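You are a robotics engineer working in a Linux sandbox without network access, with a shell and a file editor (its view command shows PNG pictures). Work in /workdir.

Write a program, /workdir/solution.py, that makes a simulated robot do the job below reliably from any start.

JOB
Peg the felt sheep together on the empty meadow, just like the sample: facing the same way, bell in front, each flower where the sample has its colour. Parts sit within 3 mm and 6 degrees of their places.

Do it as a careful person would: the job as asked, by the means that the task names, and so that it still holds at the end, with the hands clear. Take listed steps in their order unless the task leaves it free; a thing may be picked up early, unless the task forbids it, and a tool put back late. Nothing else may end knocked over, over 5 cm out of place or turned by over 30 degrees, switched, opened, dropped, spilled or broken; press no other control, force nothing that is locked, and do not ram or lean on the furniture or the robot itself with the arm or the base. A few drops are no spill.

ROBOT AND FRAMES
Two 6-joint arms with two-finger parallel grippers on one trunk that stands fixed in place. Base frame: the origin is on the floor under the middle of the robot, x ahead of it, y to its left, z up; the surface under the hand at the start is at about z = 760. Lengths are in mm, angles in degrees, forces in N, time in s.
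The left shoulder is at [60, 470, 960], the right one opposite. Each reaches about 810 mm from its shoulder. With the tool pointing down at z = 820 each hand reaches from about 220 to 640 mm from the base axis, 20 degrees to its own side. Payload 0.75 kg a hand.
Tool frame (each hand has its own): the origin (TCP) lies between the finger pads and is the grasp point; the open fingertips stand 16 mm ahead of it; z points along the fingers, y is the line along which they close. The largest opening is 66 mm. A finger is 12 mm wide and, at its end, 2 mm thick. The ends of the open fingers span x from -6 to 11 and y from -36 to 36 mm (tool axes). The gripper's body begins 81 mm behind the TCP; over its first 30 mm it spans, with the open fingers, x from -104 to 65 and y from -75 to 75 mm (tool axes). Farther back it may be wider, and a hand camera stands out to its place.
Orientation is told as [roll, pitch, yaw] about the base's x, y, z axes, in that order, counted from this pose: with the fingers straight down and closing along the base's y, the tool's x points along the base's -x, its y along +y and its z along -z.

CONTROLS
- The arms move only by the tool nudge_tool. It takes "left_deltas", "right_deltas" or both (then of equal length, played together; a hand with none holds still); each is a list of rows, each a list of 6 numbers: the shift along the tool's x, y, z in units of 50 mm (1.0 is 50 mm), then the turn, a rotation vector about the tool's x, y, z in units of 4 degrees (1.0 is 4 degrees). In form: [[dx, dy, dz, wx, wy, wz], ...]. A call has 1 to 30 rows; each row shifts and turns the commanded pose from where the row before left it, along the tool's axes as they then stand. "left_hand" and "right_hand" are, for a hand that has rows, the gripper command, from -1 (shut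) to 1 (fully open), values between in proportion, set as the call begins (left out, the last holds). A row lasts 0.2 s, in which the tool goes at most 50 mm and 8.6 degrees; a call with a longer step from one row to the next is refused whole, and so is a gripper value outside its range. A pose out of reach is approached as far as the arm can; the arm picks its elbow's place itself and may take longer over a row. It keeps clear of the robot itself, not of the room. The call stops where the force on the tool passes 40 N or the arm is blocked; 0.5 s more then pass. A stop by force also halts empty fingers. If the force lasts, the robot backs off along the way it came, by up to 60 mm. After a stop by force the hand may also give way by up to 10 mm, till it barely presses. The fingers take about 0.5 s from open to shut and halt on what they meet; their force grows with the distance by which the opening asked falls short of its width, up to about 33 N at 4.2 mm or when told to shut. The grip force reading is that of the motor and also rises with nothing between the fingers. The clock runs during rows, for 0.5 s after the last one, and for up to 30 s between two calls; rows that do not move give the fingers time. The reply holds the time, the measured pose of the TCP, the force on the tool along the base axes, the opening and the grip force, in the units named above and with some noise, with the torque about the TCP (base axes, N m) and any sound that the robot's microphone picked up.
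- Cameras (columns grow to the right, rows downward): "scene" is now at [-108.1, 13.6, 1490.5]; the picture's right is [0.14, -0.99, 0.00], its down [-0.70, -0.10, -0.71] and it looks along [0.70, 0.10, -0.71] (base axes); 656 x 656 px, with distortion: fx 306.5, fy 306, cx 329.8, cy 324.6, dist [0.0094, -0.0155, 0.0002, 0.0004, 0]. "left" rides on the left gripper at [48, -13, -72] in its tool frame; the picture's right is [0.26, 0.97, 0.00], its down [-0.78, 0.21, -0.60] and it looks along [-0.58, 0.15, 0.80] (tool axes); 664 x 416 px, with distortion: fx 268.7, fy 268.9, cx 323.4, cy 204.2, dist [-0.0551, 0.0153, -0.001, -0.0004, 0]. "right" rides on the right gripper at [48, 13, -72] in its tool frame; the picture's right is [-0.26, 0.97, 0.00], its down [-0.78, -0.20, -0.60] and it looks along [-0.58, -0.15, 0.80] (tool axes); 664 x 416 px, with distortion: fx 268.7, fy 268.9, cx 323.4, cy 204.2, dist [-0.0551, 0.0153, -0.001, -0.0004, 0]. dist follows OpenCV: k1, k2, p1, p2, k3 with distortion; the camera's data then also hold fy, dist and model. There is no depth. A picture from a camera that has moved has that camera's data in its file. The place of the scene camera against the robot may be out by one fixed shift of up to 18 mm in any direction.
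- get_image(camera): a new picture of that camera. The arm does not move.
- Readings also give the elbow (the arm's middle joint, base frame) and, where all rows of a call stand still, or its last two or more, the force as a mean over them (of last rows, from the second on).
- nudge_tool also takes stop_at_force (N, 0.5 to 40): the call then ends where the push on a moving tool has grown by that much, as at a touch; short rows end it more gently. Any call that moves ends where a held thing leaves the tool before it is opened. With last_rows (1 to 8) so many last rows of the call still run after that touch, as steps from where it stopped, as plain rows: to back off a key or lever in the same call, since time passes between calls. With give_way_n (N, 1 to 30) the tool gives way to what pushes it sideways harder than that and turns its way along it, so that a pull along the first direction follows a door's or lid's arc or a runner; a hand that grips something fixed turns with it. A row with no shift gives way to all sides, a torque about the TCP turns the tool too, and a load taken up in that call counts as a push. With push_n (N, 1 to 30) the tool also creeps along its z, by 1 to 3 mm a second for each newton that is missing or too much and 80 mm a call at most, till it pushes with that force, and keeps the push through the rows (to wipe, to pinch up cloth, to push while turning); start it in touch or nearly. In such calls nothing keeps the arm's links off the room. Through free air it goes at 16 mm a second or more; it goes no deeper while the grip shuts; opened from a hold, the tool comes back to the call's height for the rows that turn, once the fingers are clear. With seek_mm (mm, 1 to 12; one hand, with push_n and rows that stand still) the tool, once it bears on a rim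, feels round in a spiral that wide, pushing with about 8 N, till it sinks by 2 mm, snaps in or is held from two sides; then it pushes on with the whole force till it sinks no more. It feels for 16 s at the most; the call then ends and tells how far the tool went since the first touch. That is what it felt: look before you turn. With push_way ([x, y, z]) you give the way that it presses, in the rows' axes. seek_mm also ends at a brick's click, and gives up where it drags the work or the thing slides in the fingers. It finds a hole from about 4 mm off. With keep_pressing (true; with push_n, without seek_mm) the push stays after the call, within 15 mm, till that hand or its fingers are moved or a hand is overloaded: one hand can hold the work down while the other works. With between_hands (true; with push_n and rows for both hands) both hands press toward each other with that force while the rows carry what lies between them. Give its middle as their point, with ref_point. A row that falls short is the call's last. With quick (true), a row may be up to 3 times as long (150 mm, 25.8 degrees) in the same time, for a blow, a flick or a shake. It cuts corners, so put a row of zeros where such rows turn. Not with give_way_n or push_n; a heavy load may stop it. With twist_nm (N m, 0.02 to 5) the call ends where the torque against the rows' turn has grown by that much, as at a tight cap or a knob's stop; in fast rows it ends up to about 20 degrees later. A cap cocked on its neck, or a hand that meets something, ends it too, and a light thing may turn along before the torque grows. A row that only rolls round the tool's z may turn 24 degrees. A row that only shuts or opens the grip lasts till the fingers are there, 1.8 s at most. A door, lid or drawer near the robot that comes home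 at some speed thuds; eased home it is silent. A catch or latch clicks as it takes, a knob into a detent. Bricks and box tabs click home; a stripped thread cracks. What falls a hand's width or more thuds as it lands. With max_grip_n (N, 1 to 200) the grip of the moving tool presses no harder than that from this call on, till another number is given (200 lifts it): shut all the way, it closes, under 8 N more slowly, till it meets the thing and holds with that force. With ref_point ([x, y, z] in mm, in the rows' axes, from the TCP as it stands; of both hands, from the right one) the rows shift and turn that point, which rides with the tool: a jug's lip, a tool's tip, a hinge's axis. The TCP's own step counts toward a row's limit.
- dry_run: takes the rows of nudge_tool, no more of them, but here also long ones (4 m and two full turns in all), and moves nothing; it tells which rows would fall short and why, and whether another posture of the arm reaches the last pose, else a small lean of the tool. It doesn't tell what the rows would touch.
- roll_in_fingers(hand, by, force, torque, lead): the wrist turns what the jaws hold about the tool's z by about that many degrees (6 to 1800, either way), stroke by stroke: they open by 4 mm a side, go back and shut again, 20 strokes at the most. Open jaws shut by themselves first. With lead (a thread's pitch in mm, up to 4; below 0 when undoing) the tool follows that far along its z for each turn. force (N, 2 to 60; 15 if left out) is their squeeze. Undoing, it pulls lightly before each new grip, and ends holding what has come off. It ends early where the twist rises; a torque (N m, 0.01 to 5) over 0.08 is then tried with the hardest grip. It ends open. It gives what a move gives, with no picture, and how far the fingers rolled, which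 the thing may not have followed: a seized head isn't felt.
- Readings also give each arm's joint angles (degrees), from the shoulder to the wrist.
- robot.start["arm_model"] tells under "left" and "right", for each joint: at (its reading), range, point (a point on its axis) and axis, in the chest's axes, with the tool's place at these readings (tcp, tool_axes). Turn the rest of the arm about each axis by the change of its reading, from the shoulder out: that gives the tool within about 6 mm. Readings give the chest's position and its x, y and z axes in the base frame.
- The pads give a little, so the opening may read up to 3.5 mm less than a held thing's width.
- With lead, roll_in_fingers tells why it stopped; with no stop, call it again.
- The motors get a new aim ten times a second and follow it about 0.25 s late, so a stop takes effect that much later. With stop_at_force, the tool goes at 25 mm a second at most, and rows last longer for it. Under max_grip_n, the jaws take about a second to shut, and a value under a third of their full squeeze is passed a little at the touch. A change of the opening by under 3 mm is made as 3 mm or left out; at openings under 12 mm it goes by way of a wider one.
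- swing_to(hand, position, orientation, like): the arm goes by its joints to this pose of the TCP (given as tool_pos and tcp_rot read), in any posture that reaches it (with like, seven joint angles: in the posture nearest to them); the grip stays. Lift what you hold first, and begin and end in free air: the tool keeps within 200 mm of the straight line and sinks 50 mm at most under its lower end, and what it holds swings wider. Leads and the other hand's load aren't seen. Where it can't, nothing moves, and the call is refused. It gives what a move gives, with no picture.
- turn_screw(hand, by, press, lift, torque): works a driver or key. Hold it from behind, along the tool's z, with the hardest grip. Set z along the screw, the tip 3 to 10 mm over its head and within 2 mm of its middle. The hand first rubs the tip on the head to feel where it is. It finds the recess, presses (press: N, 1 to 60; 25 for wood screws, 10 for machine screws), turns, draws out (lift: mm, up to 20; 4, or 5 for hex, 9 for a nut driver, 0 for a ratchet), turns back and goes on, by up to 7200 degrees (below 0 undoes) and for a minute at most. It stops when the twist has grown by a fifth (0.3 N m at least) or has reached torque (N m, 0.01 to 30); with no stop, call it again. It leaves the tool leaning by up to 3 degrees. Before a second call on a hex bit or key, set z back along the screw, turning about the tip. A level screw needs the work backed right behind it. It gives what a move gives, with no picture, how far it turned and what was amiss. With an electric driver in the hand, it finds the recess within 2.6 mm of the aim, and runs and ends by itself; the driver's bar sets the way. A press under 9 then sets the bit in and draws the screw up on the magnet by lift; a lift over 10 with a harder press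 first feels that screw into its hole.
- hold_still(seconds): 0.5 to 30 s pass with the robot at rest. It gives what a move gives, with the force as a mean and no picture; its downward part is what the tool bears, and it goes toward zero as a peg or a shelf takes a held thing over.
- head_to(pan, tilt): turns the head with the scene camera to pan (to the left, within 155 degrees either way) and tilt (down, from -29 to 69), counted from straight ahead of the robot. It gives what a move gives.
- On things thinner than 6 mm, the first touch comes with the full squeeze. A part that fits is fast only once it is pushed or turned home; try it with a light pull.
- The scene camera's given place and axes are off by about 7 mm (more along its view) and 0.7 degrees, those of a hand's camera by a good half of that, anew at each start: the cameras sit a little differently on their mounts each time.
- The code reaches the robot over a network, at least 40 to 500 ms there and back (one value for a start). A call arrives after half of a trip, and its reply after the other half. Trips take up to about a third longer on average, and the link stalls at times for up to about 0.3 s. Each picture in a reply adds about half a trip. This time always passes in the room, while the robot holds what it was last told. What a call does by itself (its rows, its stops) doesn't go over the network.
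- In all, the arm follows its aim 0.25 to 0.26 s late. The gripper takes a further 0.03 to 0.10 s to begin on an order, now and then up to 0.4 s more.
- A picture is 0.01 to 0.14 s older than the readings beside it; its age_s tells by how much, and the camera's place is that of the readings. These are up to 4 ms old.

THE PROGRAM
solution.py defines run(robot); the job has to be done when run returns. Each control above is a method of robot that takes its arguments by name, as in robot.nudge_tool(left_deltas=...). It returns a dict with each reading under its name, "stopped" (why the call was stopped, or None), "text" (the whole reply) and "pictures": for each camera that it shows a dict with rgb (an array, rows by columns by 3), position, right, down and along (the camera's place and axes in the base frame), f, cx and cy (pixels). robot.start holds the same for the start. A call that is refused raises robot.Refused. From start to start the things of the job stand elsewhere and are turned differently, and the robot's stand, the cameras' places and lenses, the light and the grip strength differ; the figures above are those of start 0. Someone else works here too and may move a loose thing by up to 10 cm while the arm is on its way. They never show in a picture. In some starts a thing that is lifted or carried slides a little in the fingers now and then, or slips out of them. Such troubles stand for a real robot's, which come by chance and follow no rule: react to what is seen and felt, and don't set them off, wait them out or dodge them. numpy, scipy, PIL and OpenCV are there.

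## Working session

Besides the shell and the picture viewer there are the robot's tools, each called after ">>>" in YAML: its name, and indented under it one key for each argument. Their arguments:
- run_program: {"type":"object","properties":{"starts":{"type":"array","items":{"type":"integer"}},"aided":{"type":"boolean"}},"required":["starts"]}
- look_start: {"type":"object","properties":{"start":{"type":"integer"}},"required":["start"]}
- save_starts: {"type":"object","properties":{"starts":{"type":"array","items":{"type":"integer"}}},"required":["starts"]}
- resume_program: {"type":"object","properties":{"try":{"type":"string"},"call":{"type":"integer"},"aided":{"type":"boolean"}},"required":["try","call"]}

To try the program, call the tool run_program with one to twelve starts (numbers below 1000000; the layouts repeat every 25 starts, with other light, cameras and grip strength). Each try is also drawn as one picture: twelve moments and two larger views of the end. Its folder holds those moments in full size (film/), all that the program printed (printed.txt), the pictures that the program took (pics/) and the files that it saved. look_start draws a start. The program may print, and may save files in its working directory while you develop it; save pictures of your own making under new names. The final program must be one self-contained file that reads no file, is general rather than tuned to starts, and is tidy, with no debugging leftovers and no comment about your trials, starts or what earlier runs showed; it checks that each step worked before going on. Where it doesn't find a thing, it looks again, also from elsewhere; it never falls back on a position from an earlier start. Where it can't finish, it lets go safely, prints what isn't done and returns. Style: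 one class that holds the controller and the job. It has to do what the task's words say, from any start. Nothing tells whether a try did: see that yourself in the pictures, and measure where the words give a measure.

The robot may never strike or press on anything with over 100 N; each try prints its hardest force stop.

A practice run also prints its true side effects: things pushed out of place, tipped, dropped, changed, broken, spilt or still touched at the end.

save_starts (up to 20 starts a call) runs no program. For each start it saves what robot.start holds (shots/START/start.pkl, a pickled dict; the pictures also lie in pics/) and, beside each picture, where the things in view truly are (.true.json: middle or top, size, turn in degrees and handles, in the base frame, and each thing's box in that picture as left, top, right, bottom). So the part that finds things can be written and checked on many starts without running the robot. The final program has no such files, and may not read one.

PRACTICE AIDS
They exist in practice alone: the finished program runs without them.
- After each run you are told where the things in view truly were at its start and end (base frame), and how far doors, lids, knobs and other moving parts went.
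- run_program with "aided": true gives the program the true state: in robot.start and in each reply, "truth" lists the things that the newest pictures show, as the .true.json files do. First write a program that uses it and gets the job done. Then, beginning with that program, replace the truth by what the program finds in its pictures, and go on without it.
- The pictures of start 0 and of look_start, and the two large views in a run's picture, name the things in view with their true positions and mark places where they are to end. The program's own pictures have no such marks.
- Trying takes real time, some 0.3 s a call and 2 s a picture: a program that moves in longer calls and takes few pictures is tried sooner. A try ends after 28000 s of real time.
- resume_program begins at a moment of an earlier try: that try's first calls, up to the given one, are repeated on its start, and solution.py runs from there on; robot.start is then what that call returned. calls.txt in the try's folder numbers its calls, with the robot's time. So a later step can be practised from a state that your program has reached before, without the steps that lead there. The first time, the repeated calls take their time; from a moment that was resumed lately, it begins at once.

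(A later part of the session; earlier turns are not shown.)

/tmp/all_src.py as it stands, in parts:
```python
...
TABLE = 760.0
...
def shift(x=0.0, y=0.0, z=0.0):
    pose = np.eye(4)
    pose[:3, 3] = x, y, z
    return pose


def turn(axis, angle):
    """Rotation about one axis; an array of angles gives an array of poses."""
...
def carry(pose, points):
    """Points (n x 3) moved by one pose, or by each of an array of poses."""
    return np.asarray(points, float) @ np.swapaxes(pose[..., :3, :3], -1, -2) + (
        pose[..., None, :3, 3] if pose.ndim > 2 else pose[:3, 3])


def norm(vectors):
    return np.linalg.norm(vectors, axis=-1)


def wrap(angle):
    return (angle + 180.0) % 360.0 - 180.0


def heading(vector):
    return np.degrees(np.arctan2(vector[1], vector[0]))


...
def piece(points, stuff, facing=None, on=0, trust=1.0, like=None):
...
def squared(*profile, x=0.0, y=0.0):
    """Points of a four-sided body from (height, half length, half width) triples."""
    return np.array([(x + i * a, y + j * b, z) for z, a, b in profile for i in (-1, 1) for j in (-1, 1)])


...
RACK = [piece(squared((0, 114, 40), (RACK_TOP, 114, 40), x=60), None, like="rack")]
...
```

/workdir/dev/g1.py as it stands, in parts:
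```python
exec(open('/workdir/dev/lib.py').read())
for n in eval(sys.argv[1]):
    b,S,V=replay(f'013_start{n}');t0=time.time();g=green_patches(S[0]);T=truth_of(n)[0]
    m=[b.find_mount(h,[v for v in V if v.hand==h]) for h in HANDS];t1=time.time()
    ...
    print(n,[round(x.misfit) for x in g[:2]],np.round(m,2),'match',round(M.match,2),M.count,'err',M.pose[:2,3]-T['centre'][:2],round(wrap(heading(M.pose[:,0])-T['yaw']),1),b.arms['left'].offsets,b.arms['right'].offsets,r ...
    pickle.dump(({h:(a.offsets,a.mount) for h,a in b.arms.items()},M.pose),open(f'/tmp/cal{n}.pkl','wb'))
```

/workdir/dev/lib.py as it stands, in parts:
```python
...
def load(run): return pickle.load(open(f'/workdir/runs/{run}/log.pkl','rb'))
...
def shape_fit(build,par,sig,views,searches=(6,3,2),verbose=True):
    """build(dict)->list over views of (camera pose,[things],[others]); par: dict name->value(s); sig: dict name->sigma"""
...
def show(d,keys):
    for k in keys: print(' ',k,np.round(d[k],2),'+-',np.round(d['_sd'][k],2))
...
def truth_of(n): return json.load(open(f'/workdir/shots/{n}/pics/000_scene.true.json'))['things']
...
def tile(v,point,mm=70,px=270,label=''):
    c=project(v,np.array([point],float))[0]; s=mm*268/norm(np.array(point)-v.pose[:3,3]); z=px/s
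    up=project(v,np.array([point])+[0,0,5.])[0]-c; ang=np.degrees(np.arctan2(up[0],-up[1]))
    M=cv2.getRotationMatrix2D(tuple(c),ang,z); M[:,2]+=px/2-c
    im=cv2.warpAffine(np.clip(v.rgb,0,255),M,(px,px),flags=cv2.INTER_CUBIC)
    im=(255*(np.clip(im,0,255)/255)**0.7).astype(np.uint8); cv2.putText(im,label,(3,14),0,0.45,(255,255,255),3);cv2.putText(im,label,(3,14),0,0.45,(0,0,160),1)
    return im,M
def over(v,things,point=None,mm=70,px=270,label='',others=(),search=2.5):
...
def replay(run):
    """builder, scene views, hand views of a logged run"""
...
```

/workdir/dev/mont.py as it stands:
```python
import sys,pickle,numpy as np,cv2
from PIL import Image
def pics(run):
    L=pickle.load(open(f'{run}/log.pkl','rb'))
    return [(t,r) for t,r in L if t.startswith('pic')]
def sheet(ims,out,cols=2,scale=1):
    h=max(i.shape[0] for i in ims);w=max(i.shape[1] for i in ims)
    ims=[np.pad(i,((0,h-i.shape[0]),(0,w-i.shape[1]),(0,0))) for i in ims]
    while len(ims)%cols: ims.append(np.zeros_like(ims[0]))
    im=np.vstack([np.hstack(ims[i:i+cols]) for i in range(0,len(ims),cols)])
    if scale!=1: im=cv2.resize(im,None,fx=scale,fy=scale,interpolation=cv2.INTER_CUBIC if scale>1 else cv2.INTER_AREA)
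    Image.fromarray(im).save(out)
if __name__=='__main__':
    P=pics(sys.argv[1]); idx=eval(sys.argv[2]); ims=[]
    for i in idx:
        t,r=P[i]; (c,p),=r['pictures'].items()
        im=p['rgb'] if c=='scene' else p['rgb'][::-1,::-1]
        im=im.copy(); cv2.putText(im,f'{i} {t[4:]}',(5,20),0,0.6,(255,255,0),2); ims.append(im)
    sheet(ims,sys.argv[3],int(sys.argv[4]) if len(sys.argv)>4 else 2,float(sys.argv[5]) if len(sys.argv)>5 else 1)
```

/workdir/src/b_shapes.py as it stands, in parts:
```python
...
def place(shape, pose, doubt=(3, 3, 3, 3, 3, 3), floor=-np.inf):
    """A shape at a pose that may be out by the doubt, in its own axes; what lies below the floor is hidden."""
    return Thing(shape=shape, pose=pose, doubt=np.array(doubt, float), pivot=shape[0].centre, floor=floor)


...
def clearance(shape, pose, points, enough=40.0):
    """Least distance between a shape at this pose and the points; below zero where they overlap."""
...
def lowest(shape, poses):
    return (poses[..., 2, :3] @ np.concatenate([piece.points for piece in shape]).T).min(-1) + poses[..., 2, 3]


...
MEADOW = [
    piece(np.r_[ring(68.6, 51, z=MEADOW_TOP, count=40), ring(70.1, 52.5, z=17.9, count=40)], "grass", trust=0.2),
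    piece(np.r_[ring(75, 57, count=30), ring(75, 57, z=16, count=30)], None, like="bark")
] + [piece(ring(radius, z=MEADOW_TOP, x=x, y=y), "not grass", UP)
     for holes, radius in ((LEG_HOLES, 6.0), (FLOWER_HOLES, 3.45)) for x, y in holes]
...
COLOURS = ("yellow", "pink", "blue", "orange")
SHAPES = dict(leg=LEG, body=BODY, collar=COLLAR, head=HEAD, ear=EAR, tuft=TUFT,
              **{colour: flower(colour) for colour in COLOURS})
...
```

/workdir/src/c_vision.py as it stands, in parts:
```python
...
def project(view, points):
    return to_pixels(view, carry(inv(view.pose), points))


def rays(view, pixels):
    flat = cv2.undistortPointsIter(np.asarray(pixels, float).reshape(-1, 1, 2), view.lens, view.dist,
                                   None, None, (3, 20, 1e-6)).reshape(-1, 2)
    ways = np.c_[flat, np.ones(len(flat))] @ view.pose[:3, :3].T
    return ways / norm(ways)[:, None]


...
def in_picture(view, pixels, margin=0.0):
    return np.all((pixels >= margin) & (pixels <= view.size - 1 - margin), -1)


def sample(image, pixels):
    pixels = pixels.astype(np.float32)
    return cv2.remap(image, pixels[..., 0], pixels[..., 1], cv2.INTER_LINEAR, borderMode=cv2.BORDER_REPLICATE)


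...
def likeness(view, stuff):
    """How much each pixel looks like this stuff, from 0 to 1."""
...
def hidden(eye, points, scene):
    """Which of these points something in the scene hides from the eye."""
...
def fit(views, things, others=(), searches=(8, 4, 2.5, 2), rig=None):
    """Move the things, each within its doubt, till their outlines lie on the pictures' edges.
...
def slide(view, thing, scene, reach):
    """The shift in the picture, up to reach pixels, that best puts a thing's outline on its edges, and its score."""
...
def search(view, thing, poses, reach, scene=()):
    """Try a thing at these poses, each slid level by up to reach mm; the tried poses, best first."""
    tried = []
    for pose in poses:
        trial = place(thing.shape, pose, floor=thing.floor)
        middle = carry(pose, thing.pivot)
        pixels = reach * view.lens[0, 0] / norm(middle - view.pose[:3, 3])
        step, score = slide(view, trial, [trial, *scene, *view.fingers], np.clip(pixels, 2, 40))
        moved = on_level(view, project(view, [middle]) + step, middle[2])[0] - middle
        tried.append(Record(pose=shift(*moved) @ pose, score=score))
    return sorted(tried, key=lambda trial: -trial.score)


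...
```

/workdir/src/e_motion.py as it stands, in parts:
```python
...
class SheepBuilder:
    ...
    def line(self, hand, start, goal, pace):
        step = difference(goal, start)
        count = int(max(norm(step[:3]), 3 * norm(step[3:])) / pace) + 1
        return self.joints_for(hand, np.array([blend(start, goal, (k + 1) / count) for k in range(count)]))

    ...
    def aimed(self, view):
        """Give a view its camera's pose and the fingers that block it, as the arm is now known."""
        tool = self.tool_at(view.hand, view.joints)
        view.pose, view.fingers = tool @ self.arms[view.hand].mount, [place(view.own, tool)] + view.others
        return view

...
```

```bash
cd /workdir; cat >> src/c_vision.py <<'E'


def unblocked(view):
    """A map of the pixels that the robot does not cover."""
    if "unblocked" not in view.maps:
        grid = np.stack(np.meshgrid(np.arange(4, view.size[0], 8), np.arange(4, view.size[1], 8)), -1)
        ways, eye = rays(view, grid), view.pose[:3, 3]
        free = ~hidden(eye, eye + 900 * ways, view.fingers).reshape(grid.shape[:2])
        view.maps["unblocked"] = cv2.resize(cv2.erode(free.astype(np.float32), np.ones((3, 3))), tuple(view.size))
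    return view.maps["unblocked"]


def sight(view, points):
    """How well a view shows these points: the more, the nearer they are; zero where it does not."""
    pixels = project(view, points)
    free = sample(unblocked(view), pixels.reshape(-1, pixels.shape[-2], 2)).reshape(pixels.shape[:-1])
    return free * in_picture(view, pixels, 3) * np.minimum(300 / norm(points - view.pose[:3, 3]), 2) ** 2


def spots_of(views, stuff, height, radius, middle, reach, step=2.5):
    """Places on a level where the views agree on a blob of this stuff, the clearest first."""
    steps = np.arange(-reach, reach + 1, step)
    grid = np.stack(np.broadcast_arrays(middle[0] + steps[:, None], middle[1] + steps, height), -1)
    votes, weights = np.zeros(grid.shape[:2]), np.full(grid.shape[:2], 0.15)
    for view in views:
        weight = sight(view, grid)
        votes += weight * np.sqrt(sample(likeness(view, stuff), project(view, grid)))
        weights += weight
    votes = (votes / weights) ** 2
    blobs = ndimage.gaussian_filter(votes, 0.5 * radius / step) - ndimage.gaussian_filter(votes, 1.6 * radius / step)
    peaks = (blobs == ndimage.maximum_filter(blobs, int(2 * radius / step) | 1)) & (blobs > 0.05)
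    return grid[peaks][np.argsort(-blobs[peaks])]


def best_views(views, point, scene, count):
    """The views that show a point best."""
    worth = [sight(view, point[None])[0] * (1 - 0.9 * hidden(view.pose[:3, 3], point[None], scene)[0]) for view in views]
    return [views[k] for k in np.argsort(worth)[::-1][:count] if worth[k] > 0.15]


def rate(views, thing, scene):
    """How well a fitted thing explains the pictures, from 0 to 1."""
    contrast = [slide(view, thing, [thing, *scene, *view.fingers], 1)[1] for view in views]
    return float(np.sqrt(thing.match * max(np.mean(contrast), 0)))


def recognise(views, shape, poses, scene, floor=-np.inf, doubt=(5, 5, 1.5, 2, 2, 12), reach=8):
    """The shape fitted from the likeliest of these poses, with its rating."""
    scores = np.zeros(len(poses))
    for view in views[:3]:
        tried = search(view, place(shape, None, floor=floor), poses, reach, scene)
        scores += [trial.score for trial in tried]
        if view is views[0]:
            starts = [trial.pose for trial in tried]
    tries = [place(shape, starts[k], doubt, floor) for k in np.argsort(-scores)[:3]]
    for thing in tries:
        fit(views, [thing], scene, (6, 3, 2))
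        thing.rating = rate(views, thing, scene)
    return max(tries, key=lambda thing: thing.rating)
E
python3 - <<'E'
s=open('/workdir/src/c_vision.py').read()
s=s.replace('''    return sorted(tried, key=lambda trial: -trial.score)''','    return tried').replace("each slid level by up to reach mm; the tried poses, best first.","each slid level by up to reach mm; the slid poses with their scores.")
open('/workdir/src/c_vision.py','w').write(s)
s=open('/workdir/src/b_shapes.py').read()
s+='''

# For each kind of part: how many there are, the stuff, middle and radius of its main blob, the turn about its axis
# after which it looks the same (0: any), and the pitch and roll in which it can rest, the usual ones first.
KINDS = dict(
    body=Record(count=1, stuff="wool", middle=(0, 0, 21), radius=26, period=360,
                usual=[(0, 0)], fallen=[(0, 90), (0, -90), (90, 0), (-90, 0), (-155, 0)]),
    head=Record(count=1, stuff="black", middle=(0, 0, 15), radius=18, period=360,
                usual=[(0, 0)], fallen=[(0, 90), (0, -90), (0, 180), (-20, 0), (0, 45), (0, -45), (0, 135), (0, -135)]),
    leg=Record(count=4, stuff="black", middle=(0, 0, 34), radius=6, period=0, usual=[(0, 0)], fallen=[(90, 0)]),
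    **{colour: Record(count=1, stuff=colour, middle=(0, 0, 37), radius=10, period=60,
                      usual=[(0, 0)], fallen=[(0, 78), (180, 0)]) for colour in COLOURS},
    collar=Record(count=1, stuff="red", middle=(0, 0, 5), radius=14, period=360, usual=[(0, 0)], fallen=[(0, 90)]),
    ear=Record(count=2, stuff="black", middle=(0, 10, 13), radius=9, period=360,
               usual=[(12.6, -28.4), (-12.6, -28.4)], fallen=[(0, 180), (90, 0), (-90, 0)]),
    tuft=Record(count=2, stuff="wool", middle=(0, 0, 19.7), radius=9, period=0, usual=[(0, 0)], fallen=[(70, 0)]))
RACKED = ("leg",) + COLOURS
RACK_FLOOR = 4.0


def resting(kind, tilts, spot, level):
    """Poses in which a part of this kind may rest on a level with its main blob over a spot."""
    info, poses = KINDS[kind], []
    for pitch, roll in tilts:
        period = info.period if (pitch, roll) in ((0, 0), (180, 0)) else 360
        for yaw in np.arange(0, max(period, 1), 20):
            pose = turn("z", yaw) @ turn("x", roll) @ turn("y", pitch)
            poses.append(shift(*(spot[:2] - carry(pose, info.middle)[:2]), level - lowest(SHAPES[kind], pose)) @ pose)
    return poses
'''
open('/workdir/src/b_shapes.py','w').write(s)
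E
cat > dev/g2.py <<'E'
exec(open('/workdir/dev/lib.py').read())
def kind_of(n): return n.split()[0] if 'flower' in n else 'meadow' if 'meadow' in n else n.split()[-1]
for n in eval(sys.argv[1]):
    b,S,V=replay(f'013_start{n}');c,Mp=pickle.load(open(f'/tmp/cal{n}.pkl','rb'))
    for h,a in b.arms.items(): a.offsets,a.mount=c[h]
    for v in V: b.aimed(v)
    T=truth_of(n);off=Mp[:2,3]-T[0]['centre'][:2];scene=[place(MEADOW,Mp)];t0=time.time();line=f'{n}: '
    for kind,info in KINDS.items():
        level=TABLE+RACK_FLOOR*(kind in RACKED);tt=[t for t in T if kind_of(t['name'])==kind]
        hgt=carry(resting(kind,info.usual,np.zeros(2),level)[0],info.middle)[2]
        spots=spots_of(V,info.stuff,hgt,info.radius,(480,0),340);out=[]
        for rank,s in enumerate(spots[:info.count+7]):
            if clearance(MEADOW,Mp,s[None]*[1,1,0]+[0,0,770])<0: continue
            vs=best_views(V,s,scene,5)
            if not vs: continue
            th=recognise(vs,SHAPES[kind],resting(kind,info.usual,s,level),scene,776 if kind in RACKED else -np.inf)
            p=carry(th.pose,info.middle);d=[norm(p[:2]-off-t['centre'][:2]) for t in tt];th.true=min(d)<12;th.rank=rank;th.d=min(d);th.yawerr=wrap(heading(th.pose[:,0])-tt[np.argmin(d)]['yaw']);out.append(th)
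        good=[t for t in out if t.true];bad=[t for t in out if not t.true]
        line+=f"\n  {kind}: "+' '.join(f"#{t.rank} {t.rating:.2f}/{t.match:.2f}"+(f" y{t.yawerr:.0f}" if info.period==360 else '') for t in good)+(' MISSING' if len(good)<info.count else '')
        if bad: t=max(bad,key=lambda t:t.rating);line+=f" | {t.rating:.2f}/{t.match:.2f} {t.pose[:2,3].round()}"
    print(line.replace('\n ','').replace('0.','.'),round(time.time()-t0,1))
E
python3 dev/g2.py "range(6)" > /tmp/o1 2>&1 & python3 dev/g2.py "range(6,12)" > /tmp/o2 2>&1; wait; cat /tmp/o1 /tmp/o2
```

```text
0:  body: #0 .64/.92 y-0 | .19/.43 [836.  99.] head: #0 .69/.94 y1 | .11/.18 [ 607. -226.] leg: #1 .59/.93 #2 .46/.81 #4 .55/.90 #6 .44/.80 | .27/.44 [ 661. -286.] yellow: #1 .76/1.00 | .57/.85 [ 693. -212.] pink: #1 .71/.98 | .60/.89 [ 659. -223.] blue: #1 .77/.97 | .61/.94 [ 634. -252.] orange: #1 .75/.98 | .57/.83 [ 625. -288.] collar: #0 .83/.95 y0 ear: #0 .55/.91 y-0 #1 .51/.77 y-0 | .27/.49 [ 645. -209.] tuft: #0 .51/.93 #1 .50/.96 | .22/.50 [692. -55.] 10.5
1:  body: #0 .35/.55 y-1 | .15/.35 [ 837. -108.] head: #0 .61/.87 y-2 | .13/.19 [ 663. -186.] leg: #2 .53/.89 #3 .49/.82 #4 .50/.94 #5 .49/.87 | .28/.44 [ 741. -215.] yellow: #1 .72/.97 | .57/.85 [ 766. -177.] pink: #1 .71/.96 | .61/.89 [ 728. -178.] blue: #1 .79/1.00 | .57/.90 [ 698. -201.] orange: #1 .76/.98 | .53/.78 [ 68. -232.] collar: #0 .85/.97 y0 | .18/.28 [376.  21.] ear: #0 .57/.86 y-2 #1 .57/.82 y4 | .33/.50 [ 663. -211.] tuft: #0 .58/.95 #1 .57/.94 | .22/.47 [674. -89.] 11.7
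2:  body:  MISSING | .16/.38 [833.  94.] head:  MISSING | .28/.39 [ 399. -11.] leg: #2 .54/.78 #3 .48/.85 #4 .50/.83 #5 .49/.91 | .26/.44 [ 722. -204.] yellow: #1 .67/.96 | .55/.82 [ 749. -168.] pink: #1 .67/.91 | .60/.88 [ 711. -166.] blue: #1 .76/.99 | .56/.86 [ 679. -185.] orange: #1 .72/.95 | .53/.82 [ 659. -216.] collar: #0 .83/.96 y1 ear: #1 .57/.79 y-0 #3 .54/.79 y-1 | .30/.51 [ 644. -192.] tuft: #0 .50/.88 #1 .53/.95 | .23/.49 [ 654. -118.] 11.5
3:  body: #0 .55/.81 y0 | .15/.27 [ 629. -148.] head: #0 .67/.92 y-0 | .14/.26 [ 732. -302.] leg: #1 .59/.97 #2 .53/.92 #3 .60/.98 #4 .47/.86 | .19/.29 [ 687. -276.] yellow: #1 .71/.95 | .44/.76 [ 677. -232.] pink: #1 .75/.98 | .57/.86 [ 65. -258.] blue: #1 .74/.95 | .58/.92 [ 64. -296.] orange: #1 .74/.98 | .52/.78 [ 646. -33.] collar: #0 .77/.92 y3 | .17/.32 [ 699. -297.] ear: #0 .62/.86 y-0 #2 .60/.86 y-1 | .30/.55 [ 652. -219.] tuft: #0 .52/.93 #1 .51/.91 | .26/.55 [ 672. -106.] 12.0
4:  body: #0 .61/.90 y2 | .17/.32 [829. 117.] head: #0 .67/.86 y1 | .12/.17 [ 624. -213.] leg: #2 .49/.85 #3 .46/.85 #4 .46/.85 #5 .50/.91 | .26/.42 [ 706. -253.] yellow: #1 .67/.92 | .48/.69 [ 741. -223.] pink: #1 .73/.98 | .64/.91 [ 705. -214.] blue: #1 .74/.97 | .57/.89 [ 669. -225.] orange: #1 .79/.99 | .48/.73 [ 643. -251.] collar: #0 .84/.98 y-0 ear: #0 .68/.89 y-0 #1 .57/.84 y5 | .31/.48 [ 642. -219.] tuft: #0 .54/.94 #1 .50/.90 | .22/.47 [ 671. -11.] 11.5
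5:  body: #1 .55/.84 y-0 | .17/.30 [731. 345.] head: #0 .53/.77 y-0 | .23/.44 [62. 35.] leg: #0 .43/.63 #2 .52/.83 #3 .49/.84 #4 .46/.78 | .22/.34 [ 682. -176.] yellow: #1 .73/.99 | .44/.77 [ 646. -102.] pink: #1 .72/.97 | .61/.87 [ 632. -137.] blue: #1 .76/.98 | .58/.89 [ 637. -173.] orange: #1 .73/.95 | .49/.76 [ 657. -204.] collar: #0 .73/.91 y2 | .19/.32 [70. 317.] ear: #0 .57/.88 y0 #1 .52/.78 y2 | .27/.52 [ 61. -147.] tuft: #0 .58/.99 #1 .51/.95 | .21/.49 [538. -94.] 12.8
6:  body: #1 .53/.85 y1 | .15/.31 [732.  28.] head: #0 .60/.81 y0 | .12/.17 [627. 105.] leg: #2 .48/.85 #3 .52/.81 #4 .49/.88 #5 .45/.86 | .22/.33 [ 682. -272.] yellow: #1 .62/.89 | .48/.77 [ 719. -245.] pink: #1 .70/.97 | .56/.83 [ 684. -233.] blue: #1 .74/.97 | .54/.82 [ 647. -244.] orange: #1 .68/.93 | .42/.67 [ 617. -265.] collar: #0 .84/.97 y-1 ear: #0 .54/.86 y0 #1 .48/.74 y0 | .27/.43 [ 598. -25.] tuft: #0 .49/.91 #1 .55/.95 | .18/.42 [693. -82.] 12.5
7:  body: #1 .45/.70 y3 | .16/.32 [734. 104.] head: #0 .55/.83 y-0 | .21/.40 [626. 349.] leg: #1 .51/.85 #2 .52/.82 #4 .39/.74 #5 .34/.59 | .21/.27 [699. -37.] yellow: #1 .70/.96 | .45/.70 [699.   8.] pink: #1 .66/.92 | .59/.83 [667. -14.] blue: #1 .77/.98 | .51/.81 [652. -47.] orange: #1 .73/.97 | .49/.73 [651. -82.] collar: #0 .66/.85 y-1 | .17/.30 [778. 331.] ear: #0 .50/.77 y3 #3 .44/.64 y-2 | .26/.43 [634.  -9.] tuft: #0 .56/.97 #1 .52/.94 | .19/.44 [573. -17.] 12.8
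8:  body: #0 .66/.93 y-0 | .20/.40 [ 622. -156.] head: #0 .72/.94 y0 | .12/.20 [ 624. -194.] leg: #1 .54/.88 #3 .49/.86 #4 .54/.92 #5 .48/.90 | .28/.45 [ 695. -227.] yellow: #1 .75/1.00 | .54/.81 [ 714. -186.] pink: #1 .71/.98 | .58/.86 [ 676. -192.] blue: #1 .82/1.00 | .59/.92 [ 649. -218.] orange: #1 .74/.98 | .52/.77 [ 636. -252.] collar: #0 .74/.96 y6 | .08/.18 [379.  33.] ear: #0 .58/.81 y2 #4 .50/.76 y-1 | .26/.49 [ 623. -213.] tuft: #0 .57/.98 #1 .54/.98 | .29/.60 [381. -31.] 11.0
9:  body: #1 .58/.89 y1 | .20/.52 [ 823. -293.] head: #0 .58/.87 y-0 | .15/.21 [714. 183.] leg: #2 .46/.73 #3 .51/.85 #4 .48/.84 #5 .47/.87 | .25/.40 [ 739. -234.] yellow: #1 .75/1.00 | .54/.85 [ 739. -187.] pink: #1 .70/.96 | .58/.86 [ 707. -204.] blue: #1 .69/.95 | .53/.82 [ 688. -238.] orange: #1 .75/.97 | .51/.72 [ 682. -273.] collar: #0 .80/.95 y-4 ear: #0 .54/.84 y0 #1 .57/.91 y1 | .32/.57 [ 689. -19.] tuft: #0 .53/.97 #1 .52/.96 | .21/.48 [693. -64.] 11.0
10:  body: #0 .34/.65 y-178 | .18/.44 [839. 109.] head: #0 .69/.92 y0 | .13/.21 [ 653. -195.] leg: #0 .54/.91 #1 .58/.98 #2 .52/.89 #3 .50/.90 | .37/.63 [362. -19.] yellow: #1 .72/.99 | .51/.81 [ 745. -177.] pink: #1 .73/.99 | .62/.92 [ 709. -187.] blue: #1 .81/1.00 | .58/.93 [ 683. -215.] orange: #1 .75/.97 | .52/.80 [ 672. -25.] collar: #0 .78/.95 y2 | .08/.14 [38.  35.] ear: #0 .62/.85 y0 #1 .49/.73 y-3 | .33/.57 [ 696. -172.] tuft: #0 .51/.93 #1 .51/.94 | .28/.61 [382. -28.] 11.1
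11:  body: #1 .56/.80 y0 | .19/.40 [ 837. -113.] head: #0 .62/.80 y1 | .13/.22 [ 694. -163.] leg: #1 .48/.88 #2 .51/.93 #3 .50/.90 #5 .49/.85 | .22/.34 [ 771. -207.] yellow: #1 .75/.99 | .55/.84 [ 75. -16.] pink: #1 .71/.97 | .59/.88 [ 722. -184.] blue: #1 .79/.99 | .58/.90 [ 712. -22.] orange: #1 .72/.97 | .53/.74 [ 717. -256.] collar: #0 .84/.99 y1 | .13/.20 [345.  47.] ear: #0 .54/.81 y-1 #1 .59/.97 y0 | .30/.51 [ 702. -173.] tuft: #0 .52/.93 #1 .52/.95 | .22/.49 [693. -65.] 11.5
```

```bash
cd /workdir; python3 - <<'E'
exec(open('/workdir/dev/lib.py').read())
ims=[]
for n,k in((2,9),(2,11),(1,9),(10,9)):
    b,S,V=replay(f'013_start{n}');c,Mp=pickle.load(open(f'/tmp/cal{n}.pkl','rb'))
    for h,a in b.arms.items(): a.offsets,a.mount=c[h]
    for v in V: b.aimed(v)
    t=truth_of(n)[k];p=np.array(t['centre'])-[0,0,10];vs=best_views(V,p,[],6);print(n,t['name'],p,spots_of(V,'wool' if k==9 else 'black',778,22,(480,0),340)[:4])
    ims+=[tile(v,p,150,220,f'{n} {v.index}')[0] for v in vs]+[np.zeros((220,220,3),np.uint8)]*(6-len(vs))
sheet(ims,'v_a.png',6)
E
```

```text
2 woolly sheep body [ 542. -238.  786.] [[ 642.5 -127.5  778. ]
 [ 570.  -255.   778. ]
 [ 605.  -160.   778. ]
 [ 820.  -115.   778. ]]
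2 black sheep head [ 416. -102.  767.] [[ 405.  -110.   778. ]
 [ 640.  -190.   778. ]
 [ 432.5   77.5  778. ]
 [ 462.5   47.5  778. ]]
1 woolly sheep body [ 487. -194.  786.] [[ 620.  -132.5  778. ]
 [ 507.5 -180.   778. ]
 [ 662.5  -97.5  778. ]
 [ 820.  -105.   778. ]]
10 woolly sheep body [ 443. -150.  786.] [[ 685.  -102.5  778. ]
 [ 460.  -140.   778. ]
 [ 530.   172.5  778. ]
 [ 820.   117.5  778. ]]
```

View /workdir/v_a.png

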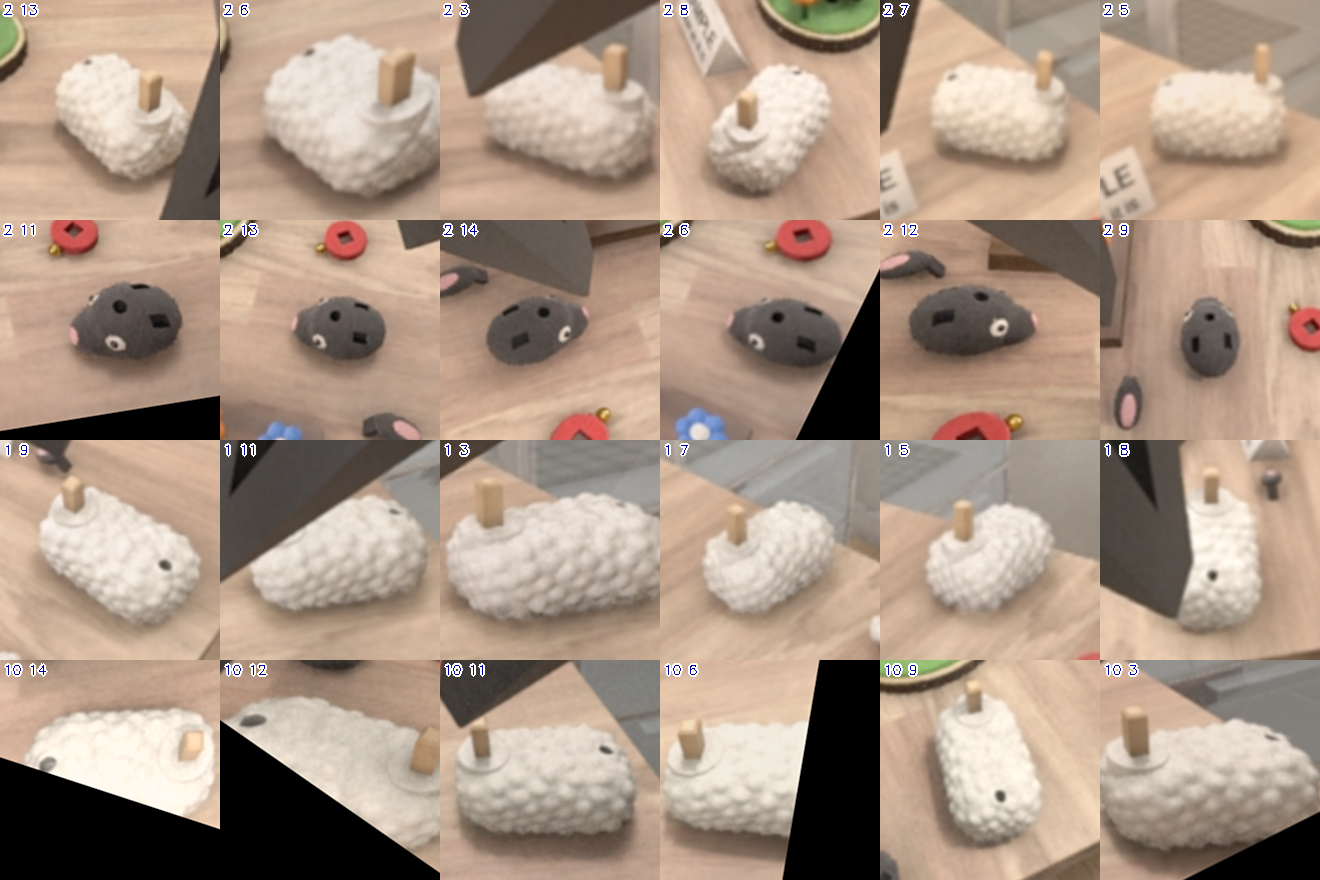

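```bash
cd /workdir; cat > dev/g3.py <<'E'
exec(open('/workdir/dev/lib.py').read())
n=9
b,S,V=replay(f'013_start{n}');c,Mp=pickle.load(open(f'/tmp/cal{n}.pkl','rb'))
for h,a in b.arms.items(): a.offsets,a.mount=c[h]
for v in V: b.aimed(v)
s=spots_of(V,'wool',772,20,(480,0),340)[:3];print(s)
vs=best_views(V,s[0],[],9)
def sign(p): return [piece(squared((0,p['l'],p['w']),(p['h'],p['l'],0.5)),'wool',trust=0.5)]
par=dict(l=37,w=15,h=28)
th=recognise(vs,sign(par),[shift(*s[0][:2],760)@turn('z',a) for a in range(0,180,15)],[],reach=25);print(th.rating,th.match)
par['p']=[*th.pose[:2,3],heading(th.pose[:,0])];cams=[v.pose for v in vs]
d,B=shape_fit(lambda p:[(c,[place(sign(p),shift(*p['p'][:2],760)@turn('z',p['p'][2]))],v.fingers) for c,v in zip(cams,vs)],par,dict(l=5,w=5,h=5,p=5),vs,(8,5,3));show(d,'lwhp')
ims=[over(v,x[1],None,120,260) for v,x in zip(vs,B)][:6]
T=truth_of(n);off=Mp[:2,3]-T[0]['centre'][:2];p=(np.array(T[1]['centre'])+T[2]['centre'])/2
R=shift(*(p[:2]+off),760)@turn('z',T[1]['yaw']);r=place([piece(RACK[0].points,'peg')],R)
ims+=[over(v,[r],carry(R,[60,0,14]),260,520) for v in best_views(V,carry(R,[0,0,14]),[],3)]
sheet([np.hstack(ims[:6]),np.hstack(ims[6:])],'v_a.png',1)
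E
python3 dev/g3.py
```

```text
[[ 645.  -112.5  772. ]
 [ 685.   -70.   772. ]
 [ 552.5 -165.   772. ]]
0.3702628675537489 0.5972325224015383
search 8 n 538 mad 0.393 out 0.072
search 5 n 547 mad 0.393 out 0.051
search 3 n 536 mad 0.358 out 0.022
  l 36.57 +- 0.28
  w 18.32 +- 0.13
  h 35.76 +- 0.25
  p [672.07 -87.93  48.61] +- [0.21 0.22 0.28]
```

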